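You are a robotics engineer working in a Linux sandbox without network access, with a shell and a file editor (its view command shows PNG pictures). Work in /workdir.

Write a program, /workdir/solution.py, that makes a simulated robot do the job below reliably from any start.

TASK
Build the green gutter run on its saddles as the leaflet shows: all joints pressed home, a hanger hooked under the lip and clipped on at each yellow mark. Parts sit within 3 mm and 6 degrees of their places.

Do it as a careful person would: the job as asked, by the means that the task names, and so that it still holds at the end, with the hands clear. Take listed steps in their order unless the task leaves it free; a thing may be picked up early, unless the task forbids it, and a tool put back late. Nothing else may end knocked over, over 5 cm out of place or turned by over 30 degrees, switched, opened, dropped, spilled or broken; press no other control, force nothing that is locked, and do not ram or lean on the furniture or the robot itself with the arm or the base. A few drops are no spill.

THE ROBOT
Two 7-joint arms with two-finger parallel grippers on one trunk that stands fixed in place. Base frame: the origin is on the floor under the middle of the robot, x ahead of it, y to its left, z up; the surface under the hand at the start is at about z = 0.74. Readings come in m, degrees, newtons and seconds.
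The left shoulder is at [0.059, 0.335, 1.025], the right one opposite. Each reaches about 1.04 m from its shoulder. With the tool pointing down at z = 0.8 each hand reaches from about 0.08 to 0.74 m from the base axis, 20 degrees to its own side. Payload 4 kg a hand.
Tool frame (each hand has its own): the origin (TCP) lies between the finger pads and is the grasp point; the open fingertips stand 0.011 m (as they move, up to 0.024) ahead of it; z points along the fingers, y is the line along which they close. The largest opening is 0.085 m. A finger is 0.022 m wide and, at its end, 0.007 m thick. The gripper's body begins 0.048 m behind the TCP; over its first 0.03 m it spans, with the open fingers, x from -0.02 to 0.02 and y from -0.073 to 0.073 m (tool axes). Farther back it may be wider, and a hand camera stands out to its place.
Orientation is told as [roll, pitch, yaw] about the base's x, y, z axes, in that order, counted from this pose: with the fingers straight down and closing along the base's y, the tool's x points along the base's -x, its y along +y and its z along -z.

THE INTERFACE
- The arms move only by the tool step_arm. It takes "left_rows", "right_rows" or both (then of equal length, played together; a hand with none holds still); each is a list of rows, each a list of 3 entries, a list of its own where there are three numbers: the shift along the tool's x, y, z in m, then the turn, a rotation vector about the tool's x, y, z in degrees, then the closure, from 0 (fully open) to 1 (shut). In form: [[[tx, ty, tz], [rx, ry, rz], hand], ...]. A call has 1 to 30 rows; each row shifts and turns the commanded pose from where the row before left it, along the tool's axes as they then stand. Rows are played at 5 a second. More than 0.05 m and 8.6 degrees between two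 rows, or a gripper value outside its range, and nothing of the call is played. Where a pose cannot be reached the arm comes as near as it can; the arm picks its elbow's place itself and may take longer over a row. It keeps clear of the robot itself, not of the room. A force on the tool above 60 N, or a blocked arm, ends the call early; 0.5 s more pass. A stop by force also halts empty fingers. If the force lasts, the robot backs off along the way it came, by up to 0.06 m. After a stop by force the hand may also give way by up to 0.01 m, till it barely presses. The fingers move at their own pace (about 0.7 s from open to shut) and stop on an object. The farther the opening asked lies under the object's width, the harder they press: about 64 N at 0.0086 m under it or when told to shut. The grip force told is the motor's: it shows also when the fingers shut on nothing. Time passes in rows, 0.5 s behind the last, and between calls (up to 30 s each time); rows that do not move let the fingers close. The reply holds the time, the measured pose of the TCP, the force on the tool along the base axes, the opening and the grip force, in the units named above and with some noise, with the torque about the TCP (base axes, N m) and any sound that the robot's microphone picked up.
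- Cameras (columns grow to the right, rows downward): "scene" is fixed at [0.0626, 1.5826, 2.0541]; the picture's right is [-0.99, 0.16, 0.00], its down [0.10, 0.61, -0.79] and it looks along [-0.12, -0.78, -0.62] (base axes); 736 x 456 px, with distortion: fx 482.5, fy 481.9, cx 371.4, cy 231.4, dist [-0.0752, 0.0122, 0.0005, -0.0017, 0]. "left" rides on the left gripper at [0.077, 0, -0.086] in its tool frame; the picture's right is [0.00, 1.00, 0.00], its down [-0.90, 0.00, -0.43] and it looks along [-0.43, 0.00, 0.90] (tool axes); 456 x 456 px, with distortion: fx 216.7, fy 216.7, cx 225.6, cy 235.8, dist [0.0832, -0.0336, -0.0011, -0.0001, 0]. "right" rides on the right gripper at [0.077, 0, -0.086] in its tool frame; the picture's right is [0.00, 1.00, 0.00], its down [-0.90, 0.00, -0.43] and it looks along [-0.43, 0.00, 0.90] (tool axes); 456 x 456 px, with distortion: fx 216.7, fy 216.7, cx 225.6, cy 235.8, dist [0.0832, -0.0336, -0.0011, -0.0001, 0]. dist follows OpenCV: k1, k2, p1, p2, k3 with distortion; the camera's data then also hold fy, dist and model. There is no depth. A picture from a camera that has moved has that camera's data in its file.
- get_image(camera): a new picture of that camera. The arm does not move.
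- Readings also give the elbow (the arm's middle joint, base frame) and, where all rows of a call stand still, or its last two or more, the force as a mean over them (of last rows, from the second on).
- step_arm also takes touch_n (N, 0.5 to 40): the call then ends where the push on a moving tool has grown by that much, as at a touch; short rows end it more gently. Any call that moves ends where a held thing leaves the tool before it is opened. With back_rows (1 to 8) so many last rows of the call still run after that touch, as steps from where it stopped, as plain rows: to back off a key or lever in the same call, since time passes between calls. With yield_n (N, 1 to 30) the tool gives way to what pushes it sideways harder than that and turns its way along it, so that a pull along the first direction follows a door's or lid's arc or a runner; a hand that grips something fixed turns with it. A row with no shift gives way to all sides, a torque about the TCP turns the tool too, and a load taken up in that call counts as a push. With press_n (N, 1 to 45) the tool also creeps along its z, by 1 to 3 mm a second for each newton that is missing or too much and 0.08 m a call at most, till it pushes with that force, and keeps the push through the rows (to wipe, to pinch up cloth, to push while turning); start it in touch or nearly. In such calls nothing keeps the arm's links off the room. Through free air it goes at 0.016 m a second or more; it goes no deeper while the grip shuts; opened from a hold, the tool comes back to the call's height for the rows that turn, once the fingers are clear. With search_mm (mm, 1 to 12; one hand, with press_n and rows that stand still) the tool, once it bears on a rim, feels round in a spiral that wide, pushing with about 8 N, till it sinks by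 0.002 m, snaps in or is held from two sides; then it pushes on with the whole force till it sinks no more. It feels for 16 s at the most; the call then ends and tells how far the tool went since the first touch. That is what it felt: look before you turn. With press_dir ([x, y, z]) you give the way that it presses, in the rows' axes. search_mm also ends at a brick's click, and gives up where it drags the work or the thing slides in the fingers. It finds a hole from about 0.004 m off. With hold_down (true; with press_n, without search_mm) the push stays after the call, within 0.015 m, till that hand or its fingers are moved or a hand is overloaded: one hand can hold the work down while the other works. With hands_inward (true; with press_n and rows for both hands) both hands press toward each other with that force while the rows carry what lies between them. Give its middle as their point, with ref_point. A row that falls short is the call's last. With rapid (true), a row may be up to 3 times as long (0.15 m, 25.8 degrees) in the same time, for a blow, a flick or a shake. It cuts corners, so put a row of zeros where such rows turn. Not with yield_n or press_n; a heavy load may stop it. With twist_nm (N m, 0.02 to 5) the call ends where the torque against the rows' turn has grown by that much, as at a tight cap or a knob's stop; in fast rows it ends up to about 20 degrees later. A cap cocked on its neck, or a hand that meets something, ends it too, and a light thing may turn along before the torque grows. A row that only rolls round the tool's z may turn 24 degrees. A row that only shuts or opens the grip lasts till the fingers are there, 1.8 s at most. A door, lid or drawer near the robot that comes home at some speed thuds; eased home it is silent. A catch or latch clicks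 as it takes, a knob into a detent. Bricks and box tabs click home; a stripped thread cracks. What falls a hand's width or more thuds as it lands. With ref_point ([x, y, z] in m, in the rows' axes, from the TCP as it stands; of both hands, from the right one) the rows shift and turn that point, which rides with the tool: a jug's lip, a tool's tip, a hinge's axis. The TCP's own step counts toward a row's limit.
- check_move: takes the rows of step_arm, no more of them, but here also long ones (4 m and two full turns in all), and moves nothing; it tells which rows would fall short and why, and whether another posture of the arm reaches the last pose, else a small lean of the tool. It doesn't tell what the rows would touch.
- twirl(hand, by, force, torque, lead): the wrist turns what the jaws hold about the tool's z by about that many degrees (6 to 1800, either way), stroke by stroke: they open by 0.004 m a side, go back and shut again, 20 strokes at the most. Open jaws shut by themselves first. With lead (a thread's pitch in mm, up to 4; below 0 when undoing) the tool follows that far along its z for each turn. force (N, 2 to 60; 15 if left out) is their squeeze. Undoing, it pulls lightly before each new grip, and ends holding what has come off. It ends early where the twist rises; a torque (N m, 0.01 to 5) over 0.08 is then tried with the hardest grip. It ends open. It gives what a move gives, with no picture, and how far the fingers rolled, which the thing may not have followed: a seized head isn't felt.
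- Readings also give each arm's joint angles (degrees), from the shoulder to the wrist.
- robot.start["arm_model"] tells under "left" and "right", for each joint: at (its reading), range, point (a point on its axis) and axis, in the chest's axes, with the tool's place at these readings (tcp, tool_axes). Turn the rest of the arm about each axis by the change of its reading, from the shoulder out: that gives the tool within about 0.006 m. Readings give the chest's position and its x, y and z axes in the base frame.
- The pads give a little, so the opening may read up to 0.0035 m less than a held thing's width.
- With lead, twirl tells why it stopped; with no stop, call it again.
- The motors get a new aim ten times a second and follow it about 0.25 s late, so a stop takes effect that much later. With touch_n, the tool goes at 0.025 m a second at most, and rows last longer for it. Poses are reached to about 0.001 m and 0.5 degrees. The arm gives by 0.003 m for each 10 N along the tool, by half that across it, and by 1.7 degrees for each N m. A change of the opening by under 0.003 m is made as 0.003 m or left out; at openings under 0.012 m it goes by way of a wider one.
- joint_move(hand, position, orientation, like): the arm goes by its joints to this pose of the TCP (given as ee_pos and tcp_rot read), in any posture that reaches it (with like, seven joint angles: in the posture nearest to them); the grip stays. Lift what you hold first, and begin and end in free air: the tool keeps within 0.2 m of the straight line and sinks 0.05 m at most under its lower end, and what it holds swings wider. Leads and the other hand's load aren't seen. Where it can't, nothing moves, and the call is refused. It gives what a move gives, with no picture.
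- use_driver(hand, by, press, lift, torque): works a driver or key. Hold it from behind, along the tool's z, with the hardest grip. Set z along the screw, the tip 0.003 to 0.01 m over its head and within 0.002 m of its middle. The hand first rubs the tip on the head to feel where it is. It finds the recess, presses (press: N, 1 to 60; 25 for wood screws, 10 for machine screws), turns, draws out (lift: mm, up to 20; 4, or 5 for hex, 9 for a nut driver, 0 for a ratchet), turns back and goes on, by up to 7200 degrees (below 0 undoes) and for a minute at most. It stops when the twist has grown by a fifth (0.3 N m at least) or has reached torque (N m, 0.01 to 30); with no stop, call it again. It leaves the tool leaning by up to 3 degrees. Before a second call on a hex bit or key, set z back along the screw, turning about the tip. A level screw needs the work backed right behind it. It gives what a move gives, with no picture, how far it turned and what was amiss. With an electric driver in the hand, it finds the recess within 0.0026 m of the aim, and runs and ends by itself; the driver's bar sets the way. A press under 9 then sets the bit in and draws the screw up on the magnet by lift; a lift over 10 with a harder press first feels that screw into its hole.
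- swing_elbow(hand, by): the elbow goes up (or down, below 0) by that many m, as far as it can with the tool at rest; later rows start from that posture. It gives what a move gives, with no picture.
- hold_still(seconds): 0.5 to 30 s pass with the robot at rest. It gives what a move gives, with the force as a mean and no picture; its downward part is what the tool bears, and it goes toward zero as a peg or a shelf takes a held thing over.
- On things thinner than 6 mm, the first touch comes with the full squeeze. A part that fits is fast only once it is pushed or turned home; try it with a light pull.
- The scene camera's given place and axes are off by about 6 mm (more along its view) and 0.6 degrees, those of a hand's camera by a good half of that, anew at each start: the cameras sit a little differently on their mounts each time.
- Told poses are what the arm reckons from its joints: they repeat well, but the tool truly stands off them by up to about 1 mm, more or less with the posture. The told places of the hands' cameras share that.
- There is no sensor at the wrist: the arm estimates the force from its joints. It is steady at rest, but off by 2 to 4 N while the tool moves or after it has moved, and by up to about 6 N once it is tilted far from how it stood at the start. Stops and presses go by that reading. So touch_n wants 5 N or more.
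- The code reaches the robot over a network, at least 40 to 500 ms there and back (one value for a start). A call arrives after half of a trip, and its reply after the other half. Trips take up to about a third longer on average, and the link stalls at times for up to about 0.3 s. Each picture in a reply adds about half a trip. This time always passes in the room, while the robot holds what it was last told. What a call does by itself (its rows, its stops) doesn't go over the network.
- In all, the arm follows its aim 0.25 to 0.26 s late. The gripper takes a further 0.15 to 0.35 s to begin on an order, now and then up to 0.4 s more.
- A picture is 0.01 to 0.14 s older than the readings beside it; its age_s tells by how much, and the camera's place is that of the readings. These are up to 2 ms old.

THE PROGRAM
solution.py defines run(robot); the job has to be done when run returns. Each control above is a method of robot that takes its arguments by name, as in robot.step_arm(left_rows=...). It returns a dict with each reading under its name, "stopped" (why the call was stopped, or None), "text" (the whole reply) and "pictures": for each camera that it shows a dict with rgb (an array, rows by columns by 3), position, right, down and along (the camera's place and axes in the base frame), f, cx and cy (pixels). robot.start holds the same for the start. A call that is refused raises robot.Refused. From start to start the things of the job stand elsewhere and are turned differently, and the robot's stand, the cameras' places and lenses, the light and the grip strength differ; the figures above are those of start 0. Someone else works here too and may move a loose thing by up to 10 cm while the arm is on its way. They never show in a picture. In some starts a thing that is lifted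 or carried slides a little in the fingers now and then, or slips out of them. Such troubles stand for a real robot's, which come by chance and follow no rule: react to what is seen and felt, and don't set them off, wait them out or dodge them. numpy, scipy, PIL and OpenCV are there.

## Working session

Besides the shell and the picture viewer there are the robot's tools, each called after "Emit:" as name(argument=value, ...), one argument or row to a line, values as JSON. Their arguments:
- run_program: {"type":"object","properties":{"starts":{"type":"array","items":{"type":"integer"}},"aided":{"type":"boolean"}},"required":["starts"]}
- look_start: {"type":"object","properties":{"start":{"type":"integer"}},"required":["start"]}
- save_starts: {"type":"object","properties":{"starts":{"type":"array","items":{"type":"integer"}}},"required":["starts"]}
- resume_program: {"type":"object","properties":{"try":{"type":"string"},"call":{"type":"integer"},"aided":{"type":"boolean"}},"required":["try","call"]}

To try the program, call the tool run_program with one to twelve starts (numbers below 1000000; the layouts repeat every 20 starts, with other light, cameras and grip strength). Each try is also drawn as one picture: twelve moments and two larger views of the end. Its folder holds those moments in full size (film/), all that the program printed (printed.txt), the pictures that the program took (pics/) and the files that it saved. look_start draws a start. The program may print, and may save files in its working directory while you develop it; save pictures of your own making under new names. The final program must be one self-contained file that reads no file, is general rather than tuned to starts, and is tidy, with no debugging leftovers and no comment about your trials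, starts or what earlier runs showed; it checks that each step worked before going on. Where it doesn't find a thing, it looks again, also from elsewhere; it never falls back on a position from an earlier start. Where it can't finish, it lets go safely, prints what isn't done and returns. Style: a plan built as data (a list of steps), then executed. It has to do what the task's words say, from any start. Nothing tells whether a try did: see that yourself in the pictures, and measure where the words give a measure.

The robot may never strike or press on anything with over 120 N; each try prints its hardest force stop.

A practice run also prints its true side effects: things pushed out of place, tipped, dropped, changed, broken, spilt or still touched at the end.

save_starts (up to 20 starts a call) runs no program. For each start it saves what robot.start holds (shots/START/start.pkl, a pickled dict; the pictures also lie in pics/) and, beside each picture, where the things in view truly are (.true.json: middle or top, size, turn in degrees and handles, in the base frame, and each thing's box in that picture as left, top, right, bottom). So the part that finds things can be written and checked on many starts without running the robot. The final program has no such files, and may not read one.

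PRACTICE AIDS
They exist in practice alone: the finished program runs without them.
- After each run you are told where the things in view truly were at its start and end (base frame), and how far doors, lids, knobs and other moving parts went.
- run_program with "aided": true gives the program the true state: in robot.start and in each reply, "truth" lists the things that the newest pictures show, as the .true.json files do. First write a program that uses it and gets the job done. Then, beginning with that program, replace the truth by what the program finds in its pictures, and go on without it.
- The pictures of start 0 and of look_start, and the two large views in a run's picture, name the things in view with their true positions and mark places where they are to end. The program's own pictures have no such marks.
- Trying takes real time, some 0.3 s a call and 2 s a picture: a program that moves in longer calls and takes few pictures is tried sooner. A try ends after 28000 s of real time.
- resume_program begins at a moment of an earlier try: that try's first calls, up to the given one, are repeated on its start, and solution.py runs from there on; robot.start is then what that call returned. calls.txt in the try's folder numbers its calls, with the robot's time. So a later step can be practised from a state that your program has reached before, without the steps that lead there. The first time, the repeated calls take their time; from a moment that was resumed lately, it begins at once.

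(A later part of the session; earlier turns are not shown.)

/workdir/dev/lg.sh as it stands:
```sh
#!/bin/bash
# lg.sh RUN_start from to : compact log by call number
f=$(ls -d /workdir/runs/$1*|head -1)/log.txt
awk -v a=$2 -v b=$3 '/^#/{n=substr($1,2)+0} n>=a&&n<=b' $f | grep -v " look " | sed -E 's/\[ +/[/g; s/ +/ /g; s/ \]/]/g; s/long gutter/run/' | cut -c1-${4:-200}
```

View /workdir/pics/m.png

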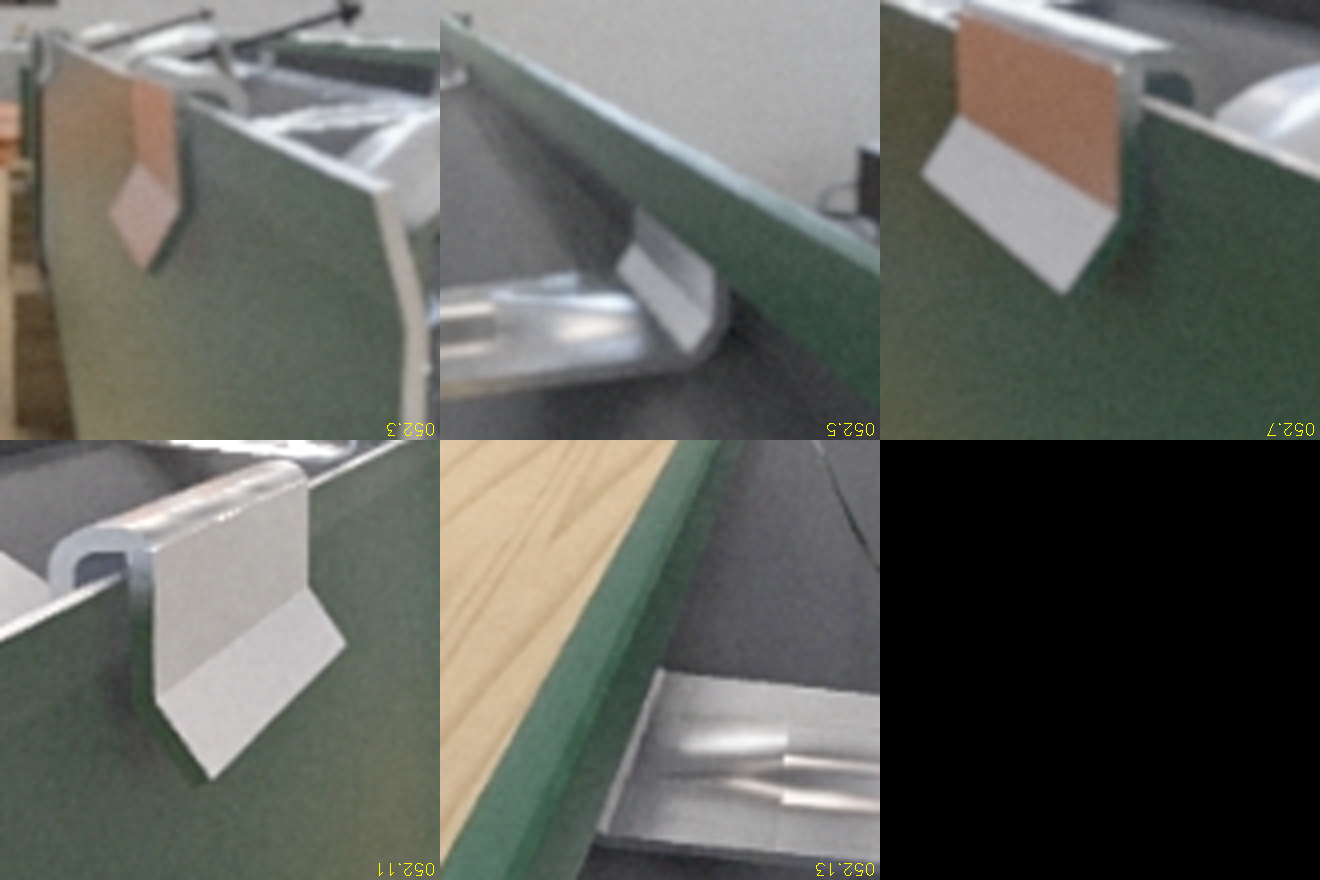

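```bash
cd /workdir && grep -n "===" runs/051_start22/log.txt | tail -7 | cut -c1-80; dev/lg.sh 051_start22 196 250 170 | grep -v "^--- take"; dev/lg.sh 051_start24 305 345 190| grep -v "^---"
```

```text
225:=== hook and clip on hanger 3 (state 156)
281:=== press the outlet into its hole (state 193)
345:=== press the outlet into its hole (state 235)
405:=== set the strainer into the outlet (state 277)
444:=== press on the left cap (state 301)
480:=== press on the right cap (state 330)
519:=== set the run in its place on the saddles (state 361)
 fit 0.41 n34 outlet [-89.8 102. -20.1] [-0.1 0. -4.8] moved[-0.1 -0.4 -0.] err[0.2 0. -0.1] y6.0 t0
#197 [323] L[-97.7 103.9 48.3][-0.7 -9.9 175.2] F[2 1 1] w72.3 d0.1 
#198 [324] L[-97.7 102.4 45.4][-0.9 -10.3 175.2] F[1 3 1] w72.3 d0.9 
#199 [325] L[-95.6 102.9 46.3][-1.3 -9.6 175.3] F[2 3 2] w72.3 d1.5 
#200 [327] L[-89.5 101.6 4.9][-1.2 -9.6 175.3] F[2 2 2] w72.3 d0.8 
#201 [329] L[-89.4 102.7 5.2][-1.2 -9.6 175.3] F[2 1 1] w57.0 d1.1 
#202 [331] L[-88.6 102.9 89.7][-1.2 -9.5 175.3] F[2 2 -2] w56.3 d1.4 
#204 [334] L[26.9 22.6 138.8][-0.3 -9.8 180.2] F[1 2 0] w56.3 d1.3 
 follow 0.64 [-1.5 0. 0.] outlet [26.6 22.5 115.] [-0.3 -0.1 0.1] err[6.6 1.5 -1.] y14.0 t28
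 fit 0.31 n350 run [2.6 3.9 44.1] [0. -0. 0.1] moved[-1.8 1.6 0.] err[0.6 -0.1 -0.9] y-90.0 t0
#206 [336] L[24.1 23.8 102.][-0.1 -9.4 180.1] F[1 1 2] w56.3 d0.3 
 follow 0.67 [-0.3 -0. 0.] outlet [23.7 23.8 78.4] [-0.1 0.3 0.1] err[6.7 1.8 -0.6] y14.0 t28
 fit 0.32 n286 run [2.3 4.1 44.1] [0. -0. 0.1] moved[-0.3 0.1 0.] err[0.3 0.1 -0.9] y-90.0 t0
#208 [338] L[23.3 24.9 101.7][0.2 -9.9 180.1] F[0 1 2] w56.3 d0.8 
#209 [338] L[23. 23.7 101.9][0.2 -9.9 180.1] F[0 1 2] w56.3 d0.6 
 follow 0.67 [0.7 -0. -0.] outlet [22.8 23.8 77.7] [0.2 -0.2 0.1] err[6.8 1.8 -1.3] y14.0 t28
 fit 0.34 n295 run [2.7 4.1 44.1] [0. 0. 0.1] moved[0.4 0. 0.] err[0.7 0.1 -0.9] y-90.0 t0
#211 [341] L[24. 23.3 48.8][-0.2 -9.6 180.1] F[2 0 1] w56.3 d0.9 
#212 [342] L[24.3 24.2 48.5][-0.3 -9.6 180.2] F[2 -1 0] w56.3 d0.4 
 follow 0.67 [-0.5 -0.4 0.1] outlet [23.6 24.1 24.7] [-0.3 0. 0.1] err[6.6 1.1 -0.3] y14.0 t28
 fit 0.36 n100 run [2.1 5.4 44.1] [0. -0. 0.1] moved[-0.6 1.2 0.] err[0.1 1.4 -0.9] y-90.0 t0
#214 [344] L[23.6 25.5 47.8][0.1 -9.8 179.6] F[3 0 0] w56.3 d0.3 
#215 [345] L[26.5 25.4 39.8][0.2 -10.1 179.9] F[-2 1 -1] w56.3 d27.9 stopped in row 1 (left hand): the force on the tool changed by as much as was asked; the c 
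#216 [346] L[26.4 25.2 39.6][0.2 -10.1 179.9] F[-2 1 -1] w56.3 d0.3 
 follow 0.51 [-0.3 -0. 0.] outlet [25.9 25.3 16.1] [0.2 -0.5 -0.1] err[8.9 2.3 -1.9] y16.0 t39
 fit 0.56 n52 run [0.9 5.2 44.1] [0. -0. 0.2] moved[-1.2 -0.1 0.] err[-0.1 1.2 -0.9] y-90.0 t0
!!! put_outlet Trouble the outlet does not go in
--- recover [] real 423
#218 [347] R[-240.2 -549. 247.2][0.3 0. 180.2] F[-1 1 2] w39.7 d0.9 
#219 [352] L[26.7 21.9 138.4][-0.2 -9.6 180.] F[-2 -1 0] w56.3 d0.8 
#220 [352] L[26.8 22. 138.2][-0.2 -9.6 180.] F[-1 0 0] w56.3 d0.2 R[-240.2 -549.1 247.3][0.3 0. 180.2] F[-1 1 2] w39.7 d0.1 
--- put_down ['left'] real 430
--- set_down ['left'] real 430
#221 [356] L[-163. 15.8 27.][-0.2 -9.6 180.] F[-3 1 0] w56.3 d0.7 
#222 [357] L[-163.2 15. 27.2][0.3 -9.7 179.9] F[-3 1 1] w56.3 d0.8 
#223 [358] L[-163.9 16.4 27.3][-0.1 -9.6 180.5] F[-1 1 1] w56.3 d0.8 
#224 [359] L[-163.3 15.8 12.][-0.1 -9.5 180.5] F[-2 1 -1] w56.0 d10.7 stopped in row 2 (left hand): the force on the tool changed by as much as was asked; the c 
#225 [360] L[-163.1 15.8 12.3][-0.1 -9.6 180.5] F[-2 2 -1] w56.0 d0.4 
#226 [362] L[-163.1 15.8 12.4][-0.1 -9.6 180.5] F[-2 1 -1] w73.0 d0.4 
#227 [363] L[-178. 16.6 100.4][-0.2 -9.6 180.5] F[-3 0 1] w73.0 d1.0 
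#228 [364] L[-178.1 16.3 100.3][-0.1 -9.6 180.5] F[-2 0 1] w85.1 d0.9 
#229 [366] R[-240.2 -549.1 247.3][0.3 0. 180.2] F[-1 1 3] w85.1 d0.0 
--- centre_run [8] real 443
--- inspect [] real 443
#230 [370] L[-114.7 150.7 167.1][0.1 -25. 180.] F[-3 2 -1] w85.1 d0.3 R[-115.2 -198.3 167.1][0. -25. 180.] F[-1 0 2] w85.1 d1.2 
#233 [372] L[-33.3 61.1 199.5][-0. -0.1 179.9] F[-1 1 -2] w85.1 d1.1 R[-33.3 -339.1 200.9][0.1 0. 180.1] F[-2 2 3] w85.1 d0.9 
 fit 0.79 n955 board [-68.9 -100.1 -20.2] [0. -0. -0.] moved[0.8 -0.6 -0.] 
 fit 0.88 n1042 run [1.7 4.1 44.1] [0. -0. 0.3] moved[-0.6 -1.1 -0.] err[0.7 0.1 -0.9] y-90.0 t0
=== press the outlet into its hole (state 235)
--- put_outlet ['outlet'] real 451
--- seek ['outlet'] real 451
#236 [376] R[-240.1 -549.9 249.8][0. -0.1 180.1] F[-1 2 4] w85.1 d0.5 
#237 [380] L[-163.9 -69.3 157.5][15. -0. 269.9] F[0 1 1] w85.1 d1.4 
#239 [384] L[-232.5 15.3 166.7][-0.2 -10.2 180.2] F[-3 1 -1] w85.1 d1.3 
#241 [388] L[-163.8 101.3 158.1][-14.6 -0.2 90.] F[0 -1 2] w85.1 d0.7 
 fit 0.53 n456 run [2.1 4.4 44.1] [0. -0. 0.4] moved[0.4 0.3 0.] err[1.1 0.4 -0.9] y-90.0 t0
 best 0.65 n316 [0.65] outlet [-188.8 8.4 -20.5] [0. -0.1 -75.] err[0.2 -0.6 -0.5] y21.0 t0
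#243 [395] L[-197.4 7.9 48.6][-0.3 -9.6 180.1] F[-2 0 1] w85.1 d1.0 
 fit 0.75 n94 outlet [-189.5 8.1 -20.5] [-0.1 -0. -0.1] moved[-0.7 -0.3 0.] err[-0.5 -0.9 -0.5] y21.0 t0
#245 [396] L[-197.3 8. 48.8][-0.3 -9.6 180.1] F[-2 0 1] w72.3 d0.2 
#246 [397] L[-196.6 8.3 45.9][0.1 -10.3 180.1] F[-1 0 0] w72.3 d0.6 
#247 [398] L[-196.6 8.4 45.9][-0.5 -10.1 179.7] F[-1 3 -1] w72.3 d0.7 
#248 [401] L[-189.9 8.2 3.6][-0.5 -10.1 179.7] F[-2 0 0] w72.3 d0.5 
#249 [402] L[-189.6 8.1 4.][-0.4 -9.7 179.6] F[-1 1 1] w57.3 d0.1 
#305 [520] L[18.5 159.8 138.1][0.1 -0.1 180.5] F[1 2 -2] w20.0 d0.6 R[17.2 -355.2 137.7][-0.8 -20.3 179.5] F[1 -2 1] w20.0 d1.0 
=== set the run in its place on the saddles (state 305)
#306 [522] L[-115.7 151.3 166.4][-0.1 -25. 179.7] F[1 1 -1] w20.0 d0.9 R[-114.8 -198.4 167.5][-0.3 -25.1 179.8] F[-1 0 0] w20.0 d1.1 
#309 [525] L[-33.6 60.9 198.9][0.3 -0. 179.6] F[0 2 0] w20.0 d1.1 R[-32.6 -339.4 200.4][0.2 -0.1 180.] F[-1 -2 3] w20.0 d0.5 
 fit 0.98 n886 board [-68.9 -99.4 -20.7] [0. 0. -0.] moved[1.1 0.3 0.] 
 fit 0.58 n1076 run [3.8 -2. 43.6] [0. 0. -0.2] moved[1.2 -0.4 -0.] err[0.8 0. -1.4] y-90.0 t0
 fit 0.55 n1128 run [3.8 -2.1 43.6] [0. 0. -0.2] moved[1.2 14.4 -0.] err[0.8 -0.1 -1.4] y-90.0 t0
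 fit 0.21 n1044 run [3.6 -27.7 43.6] [0. 0. -0.2] moved[1.1 3.8 -0.] err[0.6 -25.7 -1.4] y-90.0 t0
 fit 0.22 n1069 run [3.6 -43.6 43.6] [0. 0. -0.2] moved[1.1 2.9 -0.] err[0.6 -41.6 -1.4] y-90.0 t0
 fit 0.52 n1053 run [3.8 -1.9 43.6] [0. 0. -0.2] moved[1.1 -15.4 -0.] err[0.8 0.1 -1.4] y-90.0 t0
 fit 0.66 n1066 run [3.6 -2.5 42.7] [0.1 0. -0.3] moved[-0.3 -1. -3.6] err[0.6 -0.5 -2.3] y-90.0 t0
#312 [531] L[-33.7 61.2 199.][0.3 -0.1 179.6] F[0 2 0] w85.2 d1.1 
#313 [535] L[65.1 67.4 112.3][0.4 0.1 269.8] F[0 2 -1] w85.2 d1.0 
 fit 0.39 n175 run [5.2 -2.6 42.7] [0.1 0. -0.3] moved[1.5 -0.1 -0.] err[2.2 -0.6 -2.3] y-90.0 t0
#315 [537] L[65.4 67.2 113.2][0.4 -0. 269.7] F[0 2 -1] w18.0 d1.0 
#316 [538] L[67.5 66.9 116.4][-0.1 0.2 269.8] F[0 2 -2] w18.0 d0.4 
#317 [541] L[67.7 67. 68.2][0.2 -0.1 269.5] F[0 1 -1] w18.0 d0.4 
#318 [542] L[66.3 66.8 68.][0.2 0.1 269.6] F[-3 2 1] w2.4 d1.0 
#319 [544] R[-33.6 -338.9 200.][0.2 -0.2 180.] F[-1 0 1] w84.8 d1.0 
#320 [548] R[65.1 -312.5 112.9][0.2 -0. 269.6] F[-1 0 2] w84.8 d0.7 
 fit 0.34 n215 run [4.4 -3. 42.7] [0.1 0. -0.3] moved[-0.7 -0.3 -0.] err[1.4 -1. -2.3] y-90.0 t0
#322 [551] R[65.3 -312.4 113.5][0.2 -0.1 269.7] F[-1 0 2] w17.6 d0.6 
#323 [552] R[65. -313.6 115.6][0.2 -0.1 269.7] F[-2 0 2] w17.6 d0.7 
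#324 [553] R[63.9 -313.2 115.8][0.2 -0.1 269.7] F[-1 -3 2] w17.6 d0.6 
#325 [556] R[64.1 -313.9 67.4][0.2 -0. 269.7] F[-2 -1 3] w17.6 d0.6 
#326 [557] R[64.1 -313.8 67.5][0.2 -0. 269.7] F[-1 -1 3] w2.4 d0.5 
#327 [559] L[65.7 70.5 68.2][0.2 -0.3 269.6] F[3 1 -1] w2.4 d1.6 R[63.4 -309.9 68.][0.2 -0.1 269.7] F[1 0 -3] w2.4 d0.9 
#328 [561] L[63.8 70.1 69.2][0.1 -0.1 269.9] F[3 1 -4] w2.4 d0.7 R[63.9 -310.5 68.9][0.1 -0.2 270.1] F[0 -1 -3] w2.4 d0.6 
#329 [562] L[64.1 70.3 69.2][0.1 -0.1 269.9] F[4 0 -4] w2.4 d0.4 R[64.4 -310.3 69.3][0.1 -0.2 270.1] F[-1 -1 -2] w2.4 d0.7 
#330 [564] L[64. 69.8 69.5][0.1 -0.1 270.] F[2 -1 -2] w18.0 d0.5 
#331 [566] R[63.9 -310.4 69.8][0. -0.1 270.1] F[0 0 -2] w18.0 d0.9 
#332 [567] L[63.7 70.4 139.6][0.1 -0.2 269.9] F[3 -1 -2] w18.0 d0.8 
#333 [570] L[63.7 70.4 139.6][0.2 -0.1 270.] F[3 -1 -2] w84.8 d0.8 
#334 [571] R[63.8 -310.1 139.9][-0. -0. 270.1] F[1 0 -2] w18.0 d0.4 
#335 [573] R[64.1 -310.4 140.][-0. -0.1 270.] F[0 0 -2] w85.2 d0.5 
#336 [578] L[-114.2 152.1 166.9][0. -24.9 180.1] F[4 -1 -1] w84.8 d1.4 R[-114.1 -199.8 167.][0. -25.1 180.1] F[-1 0 -4] w85.2 d0.7 
#339 [581] L[-32.2 60.8 200.2][-0.1 0. 179.9] F[3 0 -1] w84.8 d0.5 R[-32. -340. 200.2][0. -0.1 180.2] F[0 -1 -2] w85.2 d0.8 
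 fit 0.99 n920 board [-69.1 -99.5 -20.7] [0. 0. -0.] moved[-0.2 -0.2 0.] 
 fit 0.53 n977 run [2.4 1.1 43.6] [0. 0. -0.1] moved[-0.1 0.9 -0.] err[1.4 0.1 -1.4] y-90.0 t0
 fit 0.49 n1034 run [2.4 1. 43.6] [0. 0. -0.1] moved[-0.1 15.8 -0.] err[1.4 0. -1.4] y-90.0 t0
 fit 0.17 n926 run [2.3 -24.9 43.6] [0. 0. -0.1] moved[-0.1 4.9 -0.] err[1.3 -25.9 -1.4] y-90.0 t0
 fit 0.17 n992 run [2.3 -41.2 43.6] [0. 0. -0.1] moved[-0.1 3.6 -0.] err[1.3 -42.2 -1.4] y-90.0 t0
 fit 0.47 n962 run [2.4 1.2 43.6] [0. 0. -0.1] moved[-0.1 -14. -0.] err[1.4 0.2 -1.4] y-90.0 t0
 fit 0.54 n966 run [2.3 0.6 43.2] [0.1 -0.1 -0.1] moved[-1.5 0.4 -3.2] err[1.3 -0.4 -1.8] y-90.0 t0
 fit 0.54 n1092 run [2.1 0.3 43.] [0.1 0.5 -0.1] moved[0.9 0. -3.3] err[1.1 -0.7 -2.] y-90.0 t0
```

```bash
cd /workdir; cat build.sh; wc -l src/*.py dev/hooks.py; cat src/a_base.py src/b_shapes.py
```

```text
#!/bin/bash
cd /workdir
if [ "$1" = final ]; then cat src/[a-y]_*.py > solution.py
else (cat src/[a-y]_*.py; echo "STEPS_LOGGED='survey find_board read_marks centre_run take seek squeeze press_down relay recover put_down free_up hold inspect set_down'.split()"; cat dev/hooks.py; [ -n "$1" ] && cat $1) > solution.py; fi
python3 -m py_compile solution.py
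   89 src/a_base.py
  160 src/b_shapes.py
  139 src/c_camera.py
  229 src/d_fit.py
   89 src/e_search.py
  183 src/f_robot.py
   97 src/g_parts.py
  232 src/h_bench.py
  252 src/i_hands.py
  346 src/j_steps.py
   85 dev/hooks.py
 1901 total
"""Builds the green gutter run on its saddles.

Lengths are in mm, angles in degrees and forces in N. A pose is a 4 x 4 matrix. The gutter's
parts share one frame: x across the run toward the back wall, y along it, z up from its floor.
"""
from contextlib import suppress
from dataclasses import dataclass
from functools import cache
from typing import Callable

import cv2
import numpy as np
from scipy.linalg import eigh
from scipy.ndimage import label
from scipy.optimize import least_squares, minimize
from scipy.spatial import cKDTree
from scipy.spatial.transform import Rotation as Rot


class Trouble(Exception):
    """Something did not go as planned."""


# ---------------------------------------------------------------- geometry

def vec(*values):
    return np.array(values, float)


def unit(v):
    return v / np.maximum(np.linalg.norm(v, axis=-1, keepdims=True), 1e-9)


def pose(place=(0, 0, 0), rotation=np.eye(3)):
    T = np.eye(4)
    T[:3, :3], T[:3, 3] = rotation, place
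    return T


def at(x=0.0, y=0.0, z=0.0):
    return pose((x, y, z))


def turn(axis, degrees):
    return pose(rotation=Rot.from_euler(axis, degrees, degrees=True).as_matrix())


def screw(six):
    """The pose of a shift and a rotation vector (radians)."""
    return pose(six[:3], Rot.from_rotvec(six[3:]).as_matrix())


def unscrew(T):
    return np.r_[T[:3, 3], Rot.from_matrix(T[:3, :3]).as_rotvec()]


def inv(T):
    return np.linalg.inv(T)


def apply(T, points):
    return np.asarray(points, float) @ T[:3, :3].T + T[:3, 3]


def apart(A, B):
    """Distance and angle between two poses."""
    six = unscrew(inv(A) @ B)
    return np.linalg.norm(six[:3]), np.degrees(np.linalg.norm(six[3:]))


def down(yaw):
    """The tool with its fingers down. Its camera is on the +x side at 180, on the +y side at 270."""
    return turn("z", yaw) @ turn("y", 180)


def stance(T):
    """A tool pose as place, lean and yaw: straight lines in these keep the wrist away from its stop."""
    lean = unit(np.cross((0, 0, -1), T[:3, 2])) * np.arccos(np.clip(-T[2, 2], -1, 1))
    side = Rot.from_rotvec(-lean).apply(T[:3, 1])
    return np.r_[T[:3, 3], np.degrees(lean[:2]), np.degrees(np.arctan2(-side[0], side[1])) % 360]


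def lean_of(T):
    return np.degrees(np.arccos(np.clip(-T[2, 2], -1, 1)))


def from_stance(s):
    return screw(np.r_[s[:3], np.radians(s[3:5]), 0]) @ down(s[5])


# ---------------------------------------------------------------- shapes

WOOD, GREEN, GREY, METAL, WIRE, WHITE, BLACK, YELLOW, HAND, ELSE = range(10)


def skin(rows, front, back=None):
    """The flat four-sided faces between rows of points, with the stuff seen from either side."""
    r = np.asarray(rows, float)
    faces = np.stack([r[:-1, :-1], r[:-1, 1:], r[1:, 1:], r[1:, :-1]], axis=2).reshape(-1, 4, 3)
    return faces, np.tile([front, front if back is None else back], (len(faces), 1))


def section(outline, y):
    return [(x, y, z) for x, z in outline]


def sheet(outline, y0, y1, front, back=None):
    return skin([section(outline, y0), section(outline, y1)], front, back)


def block(outline, y0, y1, stuff):
    """A solid with this outline in x and z."""
    ring = [*outline, outline[0]]
    hub = [np.mean(outline, axis=0)] * len(ring)
    return skin([section(hub, y0), section(ring, y0), section(ring, y1), section(hub, y1)], stuff)


def box(x0, x1, y0, y1, z0, z1, stuff):
    return block([(x0, z0), (x1, z0), (x1, z1), (x0, z1)], y0, y1, stuff)


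def lathe(outline, stuff, sides=24):
    """A round thing with this outline in radius and z."""
    a = np.linspace(0, 2 * np.pi, sides + 1)
    return skin([np.c_[r * np.cos(a), r * np.sin(a), np.full(sides + 1, z)] for r, z in outline], stuff)


def moved(T, piece):
    return apply(T, piece[0]), piece[1]


class Shape:
    """Faces, with points along their edges (for pictures) and all over them (for clearances)."""

    def __init__(self, *pieces, spacing=4.0, is_round=False, rings=()):
        self.is_round, self.rings = is_round, rings  # rings: radius and height of a cage's wires
        self.faces, self.stuff = (np.concatenate(column) for column in zip(*pieces))
        self.normals = unit(np.cross(self.faces[:, 2] - self.faces[:, 0], self.faces[:, 3] - self.faces[:, 1]))
        edges, cloud, owner = {}, [], []
        for k, face in enumerate(self.faces):
            for side in range(4):
                ends = np.round(face[[side, (side + 1) % 4]], 2) + 0.0
                edges.setdefault(frozenset(map(tuple, ends)), []).append((k, side))
            sides = np.linalg.norm(face - np.roll(face, -1, axis=0), axis=1)
            u, v = (g.reshape(-1, 1) for g in np.meshgrid(
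                *(np.linspace(0, 1, int(max(sides[i], sides[i + 2]) / spacing) + 2) for i in (0, 1))))
            cloud.append((face[0] * (1 - u) + face[1] * u) * (1 - v) + (face[3] * (1 - u) + face[2] * u) * v)
            owner += [k] * len(u)
        cloud = np.concatenate(cloud)
        _, kept = np.unique(np.round(cloud / (0.6 * spacing)), axis=0, return_index=True)
        self.cloud, self.cloud_face = cloud[kept], np.array(owner)[kept]
        marks = []
        for ends, users in edges.items():
            (k, side), (other, _) = users[0], users[-1]
            flush = len(users) > 1 and abs(self.normals[k] @ self.normals[other]) > 0.9999
            if len(ends) == 2 and not (flush and set(self.stuff[k]) == set(self.stuff[other])):
                n = int(np.ceil(np.linalg.norm(np.subtract(*ends)) / spacing))
                marks += [(k, side, (i + 0.5) / n) for i in range(n)]
        k, side, share = np.array(marks).T
        a, b = (self.faces[k.astype(int), (side.astype(int) + i) % 4] for i in (0, 1))
        self.edge, self.tangent = a + share[:, None] * (b - a), unit(b - a)
        self.middle = (self.cloud.min(axis=0) + self.cloud.max(axis=0)) / 2

    def gap(self, A, B):
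        """How far the shape's farthest point moves from one pose to the other. A round shape's spin doesn't count."""
        points = self.cloud[::7] * (0, 0, 1) if self.is_round else self.cloud[::7]
        return np.linalg.norm(apply(A, points) - apply(B, points), axis=1).max()


GUTTER = [(64.5, 89.5), (62.5, 83), (62.5, 0.5), (-19, 0), (-20, 12), (-30.5, 16.5), (-35.5, 23.5), (-40.5, 35),
          (-45.5, 51), (-49.5, 60), (-55, 65.5), (-61.5, 68.5), (-63, 80.5), (-54, 87), (-53, 80.5)]
SLEEVE = [(66, 89.5), (66, -3.5), (-23, -3.5), (-23, 10), (-35, 15), (-52, 60), (-65.5, 65.5), (-65, 87.5)]
FLARE = [(67.2, 90), (67.2, -4.2), (-24.3, -4.2), (-24.3, 9), (-36, 14.7), (-54, 59), (-67, 65), (-67, 89.8)]
STRAP = [(-57.2, 22.1), (-62.3, 15.4), (-58.3, 5.4), (0.9, -0.6), (13.4, 27.9), (24.8, 26.3), (39, 21.7), (45.7, 1.9),
         (52.9, 1.3), (58.1, 4.3), (58.9, 29.6), (62.7, 29.9), (61.7, 19), (63.7, 15.2)]
TUBE = [(21, 0), (22.8, 0), (23.9, 31), (29.3, 31), (29.3, 33), (22.5, 33), (21, 0)]
CAGE = [(0, 0), (18.1, 0.5), (20.1, 18), (26.5, 22.6), (27.3, 55.7), (7.3, 75.5), (0, 75.5)]
LONG, SHORT, JOINER = 160.2, 95.0, 30.1  # half their lengths
HOLE, HOLE_RADIUS = (21.7, 20.0), 24.5
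BOARD_X, BOARD_Y, BOARD_TOP = (-249.5, 108.5), (-549.7, 349.3), -36.0  # in the long gutter's frame


def gutter_shape(half, hole=None):
    pieces = [sheet(GUTTER[:3], -half, half, GREEN, GREY), sheet(GUTTER[3:], -half, half, GREEN, GREY)]
    if hole is None:
        return Shape(*pieces, sheet(GUTTER[2:4], -half, half, GREEN, GREY))
    (back, _), (front, _) = GUTTER[2:4]
    a = np.linspace(0, np.pi, 17)
    xs, ys = hole[0] + HOLE_RADIUS * np.cos(a), HOLE_RADIUS * np.sin(a)
    line = [(x, 0) for x in (back, *xs, front)]
    rims = [[(x, hole[1] + sign * y, 0) for (x, _), y in zip(line, (0, *ys, 0))] for sign in (-1, 1)]
    return Shape(*pieces, skin([section(line, -half), rims[0]], GREEN, GREY),
                 skin([rims[1], section(line, half)], GREEN, GREY))


def joiner_shape():
    return Shape(skin([section(FLARE, -JOINER), section(SLEEVE, -25.3), section(SLEEVE, 25.3), section(FLARE, JOINER)], GREEN))


def cap_shape(inward):
    """Its plate lies at y = 0."""
    ring = [*SLEEVE, SLEEVE[0]]
    return Shape(skin([section([(0, 70)] * len(ring), 0), section(ring, 0)], GREEN),
                 skin([section(SLEEVE, 0), section(SLEEVE, 9.7 * inward), section(FLARE, 14 * inward)], GREEN))


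def hanger_shape():
    bolt = lathe([(0, -2.75), (3.4, -2.75), (3.4, 2.75), (1.9, 2.75), (1.9, 85), (0, 85)], BLACK, 8)
    return Shape(sheet(STRAP, -11.2, 11.2, METAL), moved(at(-28.7, 0, 35.7) @ turn("y", 107.4), bolt), spacing=3)


def outlet_shape():
    return Shape(lathe(TUBE, WHITE), is_round=True)


def strainer_shape():
    return Shape(lathe(CAGE, WIRE), is_round=True, rings=[(26.3, 56), (20, 19.5), (17.5, 1.5)])


def board_shape():
    """The board with its saddles and the caps' slots, in the frame of a long gutter that lies in its place."""
    pieces = [box(*BOARD_X, *BOARD_Y, BOARD_TOP - 12, BOARD_TOP, WOOD)]
    for y in (105, -105, -253, -317):
        pieces += [box(-33, 77, y - 15, y + 15, BOARD_TOP, 0, WOOD), box(-33, -23.5, y - 15, y + 15, 0, 9, WOOD),
                   box(67.5, 77, y - 15, y + 15, 0, 9, WOOD)]
    for y in (280.5, 255.5, -452.5, -477.5):
        pieces.append(box(-27, 73, y - 4, y + 4, BOARD_TOP, -20, WOOD))
    return Shape(*pieces)


def fingertip(width):
    """How far the fingertips stand ahead of the TCP."""
    return np.sqrt(57 ** 2 - (width / 2 - 5.1) ** 2) - 32.3


@cache
def hand_shape(width):
    """The gripper at this opening, in its tool frame. Outlines are given in y and the distance behind the TCP."""
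    y, h = width / 2, -fingertip(width)
    elbow = vec(56, 56) + vec(17, 19) * width / 85
    links = [([(y, h), (y + 7, h), (y + 12, h + 38), (y, h + 38)], 11),
             ([(y + 1, h + 38), (y + 13, h + 37), (y + 31, h + 48), elbow, elbow + (-4, 12), (30, 92), (y + 4, h + 50)], 14),
             ([(y + 2, h + 44), (y + 12, h + 42), (y + 15, h + 50), (19, 80), (7, 78)], 19.5)]
    pieces = [moved(turn("z", side) @ turn("x", 180), block(outline, -half, half, HAND))
              for outline, half in links for side in (90, -90)]
    return Shape(*pieces, box(-12, 12, -22, 22, -60, -48, HAND), box(-20, 20, -33, 33, -80, -56, HAND), box(-30, 30, -37, 37, -100, -78, HAND),
                 lathe([(0, -98), (39, -98), (45, -160), (48, -310)], HAND, 12), box(-55, -30, -16, 16, -120, -82, HAND),
                 box(35, 100, -22, 22, -120, -92, HAND), spacing=5)
```

```bash
cd /workdir; cat src/f_robot.py src/g_parts.py
```

```text
# ---------------------------------------------------------------- the robot

OPEN = 85.0
EYE = vec(77, 0, -86)  # a hand's camera in its tool frame


class Relief:
    """The height of the tallest thing at each place."""

    def __init__(self, things, margin=0):
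        points = np.concatenate([apply(thing.T, thing.shape.cloud) for thing in things])
        self.low = points[:, :2].min(axis=0) - 40
        cells = ((points[:, :2] - self.low) / 2).astype(int)
        heights = np.full(cells.max(axis=0) + 20, points[:, 2].min(), np.float32)
        np.maximum.at(heights, tuple(cells.T), points[:, 2])
        self.heights = cv2.dilate(heights, np.ones((3 + margin // 2 * 2,) * 2))

    def room(self, points):
        """How far these points could sink before one of them touches."""
        cells = ((points[:, :2] - self.low) / 2).astype(int).clip(0, np.array(self.heights.shape) - 1)
        return np.min(points[:, 2] - self.heights[tuple(cells.T)])


class Room:
    """How near points come to a set of things."""

    def __init__(self, things):
        self.tree = cKDTree(np.concatenate([apply(thing.T, thing.shape.cloud) for thing in things]))

    def touches(self, points, margin):
        """The number of points that are within the margin of something."""
        return int(np.isfinite(self.tree.query(points, distance_upper_bound=margin)[0]).sum())


class Arm:
    """One arm: what it reads, what it was last told and what it holds."""

    def __init__(self, rig, side):
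        self.rig, self.side, self.camera = rig, side, Camera()
        self.sign = 1 if side == "left" else -1
        self.aim, self.closure, self.zero = self.T, 0.0, np.zeros(3)
        self.trail = []  # the poses it has passed since it was last in free air
        self.load = self.grip = self.likeness = None  # the part in the hand, how it was gripped, and how it looked
        self.held = None  # that part's pose in the tool frame

    def read(self, name):
        return np.array(self.rig.now[f"{self.side}_{name}"], float)

    @property
    def T(self):
        return pose(1000 * self.read("ee_pos"), Rot.from_euler("xyz", self.read("tcp_rot"), degrees=True).as_matrix()) @ down(0)

    @property
    def width(self):
        return float(1000 * self.read("gripper_width"))

    @property
    def hand(self):
        return Thing("hand", hand_shape(round(self.width)), self.T)

    @property
    def bulk(self):
        """Points all over the hand and what it holds, in the tool frame."""
        points = hand_shape(round(self.width)).cloud
        return np.r_[points, apply(self.held, self.load.shape.cloud)] if self.load else points

    @property
    def force(self):
        return self.read("wrist_force") - self.zero

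    def lose(self):
        part, self.load = self.load, None
        part.lose()
        return Trouble(f"the {part.name} has slipped out of the hand")

    def tare(self):
        self.zero = self.read("wrist_force")

    def stretch(self, T):
        """The distance from the shoulder to the wrist with the tool at this pose."""
        return np.linalg.norm(apply(T, (0, 0, -309.5)) - (59, self.sign * 335, 1025))

    def reaches(self, T):
        return 265 < self.stretch(T) < 708 and 55 < stance(T)[5] < 305

    def can_pass(self, *way):
        """Asks the robot whether the arm could go through these poses."""
        corners = [stance(T) for T in (self.aim, *way)]
        poses = [from_stance(s) for a, b in zip(corners, corners[1:]) for s in np.linspace(a, b, 6)[1:]]
        rows = [self.row(A, B) for A, B in zip([self.aim, *poses], poses)]
        try:
            return "every row is in reach" in self.rig.robot.check_move(**{f"{self.side}_rows": rows})["text"]
        except self.rig.robot.Refused:
            return False

    def track(self, way, speed, spin, pause):
        """One pose for each row of a way through these poses."""
        last, poses = stance(self.aim), []
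        for goal in map(stance, way):
            step = goal - last
            swing = np.linalg.norm(step[3:5]) + abs(step[5])
            rows = int(np.ceil(5 * max(np.linalg.norm(step[:3]) / speed, swing / spin, 0.1)))
            poses += [from_stance(last + step * min(k / rows, 1)) for k in range(1, rows + pause + 1)]
            last = goal
        return poses

    def row(self, A, B):
        six = unscrew(inv(A) @ B)
        return [(six[:3] / 1000).tolist(), np.degrees(six[3:]).tolist(), self.closure]

    def row_to(self, T):
        last, self.aim = self.aim, T
        return self.row(last, T)

    def go(self, *way, **how):
        return self.rig.go({self: way}, **how)

    def settle(self, T, **how):
        """Goes to a pose in free air and makes up for what the arm falls short by."""
        self.go(T, **how)
        self.aim = self.T
        if apart(self.T, T)[0] > 0.6:
            self.go(T, speed=30)

    def retrace(self):
        """Goes back into free air the way it came."""
        gaps = [sum(apart(self.T, T)) for T in self.trail]
        way = [self.T]
        for T in reversed(self.trail[:int(np.argmin(gaps)) or 1] if gaps else []):
            if sum(apart(way[-1], T)) > 2.5:
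                way.append(T)
        self.go(*way, speed=50, spin=15, may_stop=True)
        self.aim, self.trail = self.T, []

    def jaws(self, width):
        closure = float(np.clip(1 - width / OPEN, 0, 1))
        if closure != self.closure:
            self.closure = closure
            self.go(self.aim, pause=0)


class Rig:
    """Both arms, their cameras and the microphone."""

    def __init__(self, robot):
        self.robot, self.now, self.snaps = robot, robot.start, 0
        self.arms = self.left, self.right = Arm(self, "left"), Arm(self, "right")

    def call(self, control, **arguments):
        self.now = getattr(self.robot, control)(**arguments)
        self.snaps += sum(line.startswith("heard:") and "snap" in line for line in self.now["text"].splitlines())
        for arm in self.arms:
            if arm.load:
                arm.load.T = arm.T @ arm.held
        return self.now["stopped"]

    def go(self, ways, speed=200.0, spin=40.0, pause=1, may_stop=False, **how):
        """Takes one arm or both along their ways; returns why that was stopped, if it may be."""
        tracks = {arm: arm.track(way, speed, spin, pause) for arm, way in ways.items()}
        length = max(map(len, tracks.values()))
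        for arm, way in ways.items():
            arm.trail += [arm.T, *way[:-1]]
        for first in range(0, length, 30):
            rows = {f"{arm.side}_rows": [arm.row_to(track[min(k, len(track) - 1)]) for k in range(first, min(first + 30, length))]
                    for arm, track in tracks.items()}
            stopped = self.call("step_arm", **rows, **how)
            if stopped:
                for arm in tracks:
                    arm.aim = arm.T
                    if arm.load and "left the tool" in stopped and f"{arm.side} hand" in stopped:
                        raise arm.lose()
                if may_stop:
                    return stopped
                if "left the tool" not in stopped:
                    raise Trouble(f"a move was stopped: {stopped}")
                return self.go({arm: way[-1:] for arm, way in ways.items()}, speed, spin, pause, **how)
        return None

    def look(self, arm):
        picture = self.robot.get_image(camera=arm.side)["pictures"][arm.side]
        return View(picture, arm.camera, [a.hand for a in self.arms])


# ---------------------------------------------------------------- the parts and their grips

SEEN = 0.3  # the share of a thing's edges that must agree with a picture
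FOUND = 0.36  # the same, where nothing else tells that it is there


@dataclass(eq=False)
class Grip:
    tool: np.ndarray  # the tool's pose in the part's frame
    opening: float  # on the way in
    shut: float = 0.0  # what is asked of the jaws to hold it
    width: float = 2.0  # what they then read

    @cache
    def weakness(self, shape):
        """A cost that grows as the pads cover less of a part, and as the part's weight pulls farther from them."""
        x, y, z = apply(inv(self.tool), shape.cloud).T
        tip = fingertip(self.width)
        covered = (np.abs(x) < 11) & (z < tip) & (z > tip - 38) & (np.abs(np.abs(y) - self.width / 2) < 3)
        lever = np.linalg.norm(apply(inv(self.tool), shape.middle)[[0, 2]])
        return 400 / max(covered.sum(), 1) + lever / 4


def leaning(lean, yaw=180):
    """Fingers down, with the wrist leaned toward the front of the gutter."""
    return turn("y", -lean) @ down(yaw)


def wall_grips(ys):
    return [Grip(at(62.5, y, 70) @ turn("x", lean) @ down(270), 18) for lean in (0, 15, -15, 30, -30) for y in ys]


def pinches(*spots):
    """Grips from all round each spot, which is given as its place, the axis along which the fingers close, and its width."""
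    across = {"x": turn("z", 90), "y": np.eye(4), "z": turn("x", 90)}
    return [Grip(at(*place) @ across[axis] @ turn("y", angle) @ turn("z", side) @ at(z=-ahead),
                 min(width + 15, OPEN), width - 4 if width > 30 else 0, width)
            for ahead in (2, 10, 17, 23, 28) for place, axis, width in spots for angle in range(0, 360, 15) for side in (0, 180)]


@dataclass(eq=False)
class Part(Thing):
    name: str
    shape: Shape
    seat: np.ndarray  # its place in the long gutter's frame
    grips: list  # those with which it is put on the run, the best first
    pinches: list  # those with which it can be turned over or moved aside
    rests: list  # how it may be laid down, the best first, each with the tilt from which it falls into that
    slot: np.ndarray = None  # a cap's place in the board's frame: it stands only there
    T: np.ndarray = None  # unknown until it is found
    last_seen: np.ndarray = None

    def lose(self):
        self.last_seen, self.T = self.middle, None

    def twins(self, step):
        """The poses that are the same as the one it has: a round part's spins, in these steps."""
        return [self.T @ turn("z", spin) for spin in range(0, 360, step if self.shape.is_round else 360)]


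def kit():
    """The parts that are to be put on the long gutter."""
    upright, on_back, on_ends = np.eye(4), turn("z", 90) @ turn("y", 90), (turn("x", 90), turn("x", -90))
    joiner = Part("joiner", joiner_shape(), at(y=-161), [Grip(at(-65.3, -13.5, 92.5) @ down(270), 18)],
                  pinches(((66, 0, 70), "x", 2), *(((66, y, 45), "x", 2) for y in (-14, 14)), *(((22, y, -3), "z", 2) for y in (-14, 14)),
                          ((60, 0, 45), "y", 59), ((22, 0, 3), "y", 59), ((-40, 0, 40), "y", 59)),
                  [(upright, 25), (on_back, 25), *((end, 15) for end in on_ends)])
    short = Part("short gutter", gutter_shape(SHORT), at(y=-257), wall_grips((0, -30, 30)),
                 pinches(*(((62.5, y, 70), "x", 2) for y in (0, -60, 60)), *(((62.5, y, 45), "x", 2) for y in (-78, 78)),
                         *(((22, y, 0), "z", 2) for y in (-78, 78))),
                 [(upright, 30), (on_back, 30), *((end, 5) for end in on_ends)])
    hangers = [Part("hanger", hanger_shape(), None,
                    [Grip(at(x, 0, 29) @ leaning(lean), opening, width=22)
                     for opening in (40, 32) for x in (5, 12, -2) for lean in (15, 10, 20, 25, 30, 5)],
                    pinches(((15, 0, 18), "y", 22), ((-35, 0, 10), "y", 22), ((50, 0, 15), "y", 22),
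                            *(((60, y, 20), "x", 5) for y in (-5, 5)), *(((-60, y, 15), "x", 5) for y in (-5, 5)),
                            *(((-25, y, 2), "z", 2) for y in (-4, 4))),
                    [(upright, 20), *((side, 30) for side in on_ends)]) for _ in range(3)]
    outlet = Part("outlet", outlet_shape(), at(*HOLE, -27.5),
                  [Grip(at(z=41) @ leaning(lean), 72, 50, 57) for lean in (10, 0, 20)],
                  pinches(((0, 0, 30), "y", 57), ((0, 0, 12), "y", 46), ((0, 12, 16.5), "z", 33)), [(upright, 30), (on_back, 30)])
    strainer = Part("strainer", strainer_shape(), at(*HOLE, -15.5),
                    [Grip(at(z=58) @ leaning(lean), 72, 53, 55) for lean in (10, 0, 20)],
                    pinches(((0, 0, 40), "y", 55), ((0, 0, 38), "z", 75)), [(upright, 10), (on_back, 50)])
    caps = [Part(name, cap_shape(-out), at(y=seat), [Grip(at(15, -out, 70) @ leaning(lean), 20) for lean in (0, 10, 20)],
                 pinches(*(((66, -9 * out, z), "x", 2) for z in (45, 70)), ((15, -out, 70), "y", 2), ((-66, -7 * out, 75), "z", 26)),
                 [(upright, 0), (turn("x", -90 * out), 75)], at(2, slot, -31.8))
            for name, out, seat, slot in (("left cap", 1, 162.2, 274), ("right cap", -1, -354, -473))]
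    return [joiner, short, *hangers, outlet, strainer, *caps]


def spun_like(T, other):
    """A round part's pose, spun about its axis to face the same way as the other pose."""
    x = inv(T)[:3, :3] @ other[:3, 0]
    return T @ turn("z", np.degrees(np.arctan2(x[1], x[0])))
```

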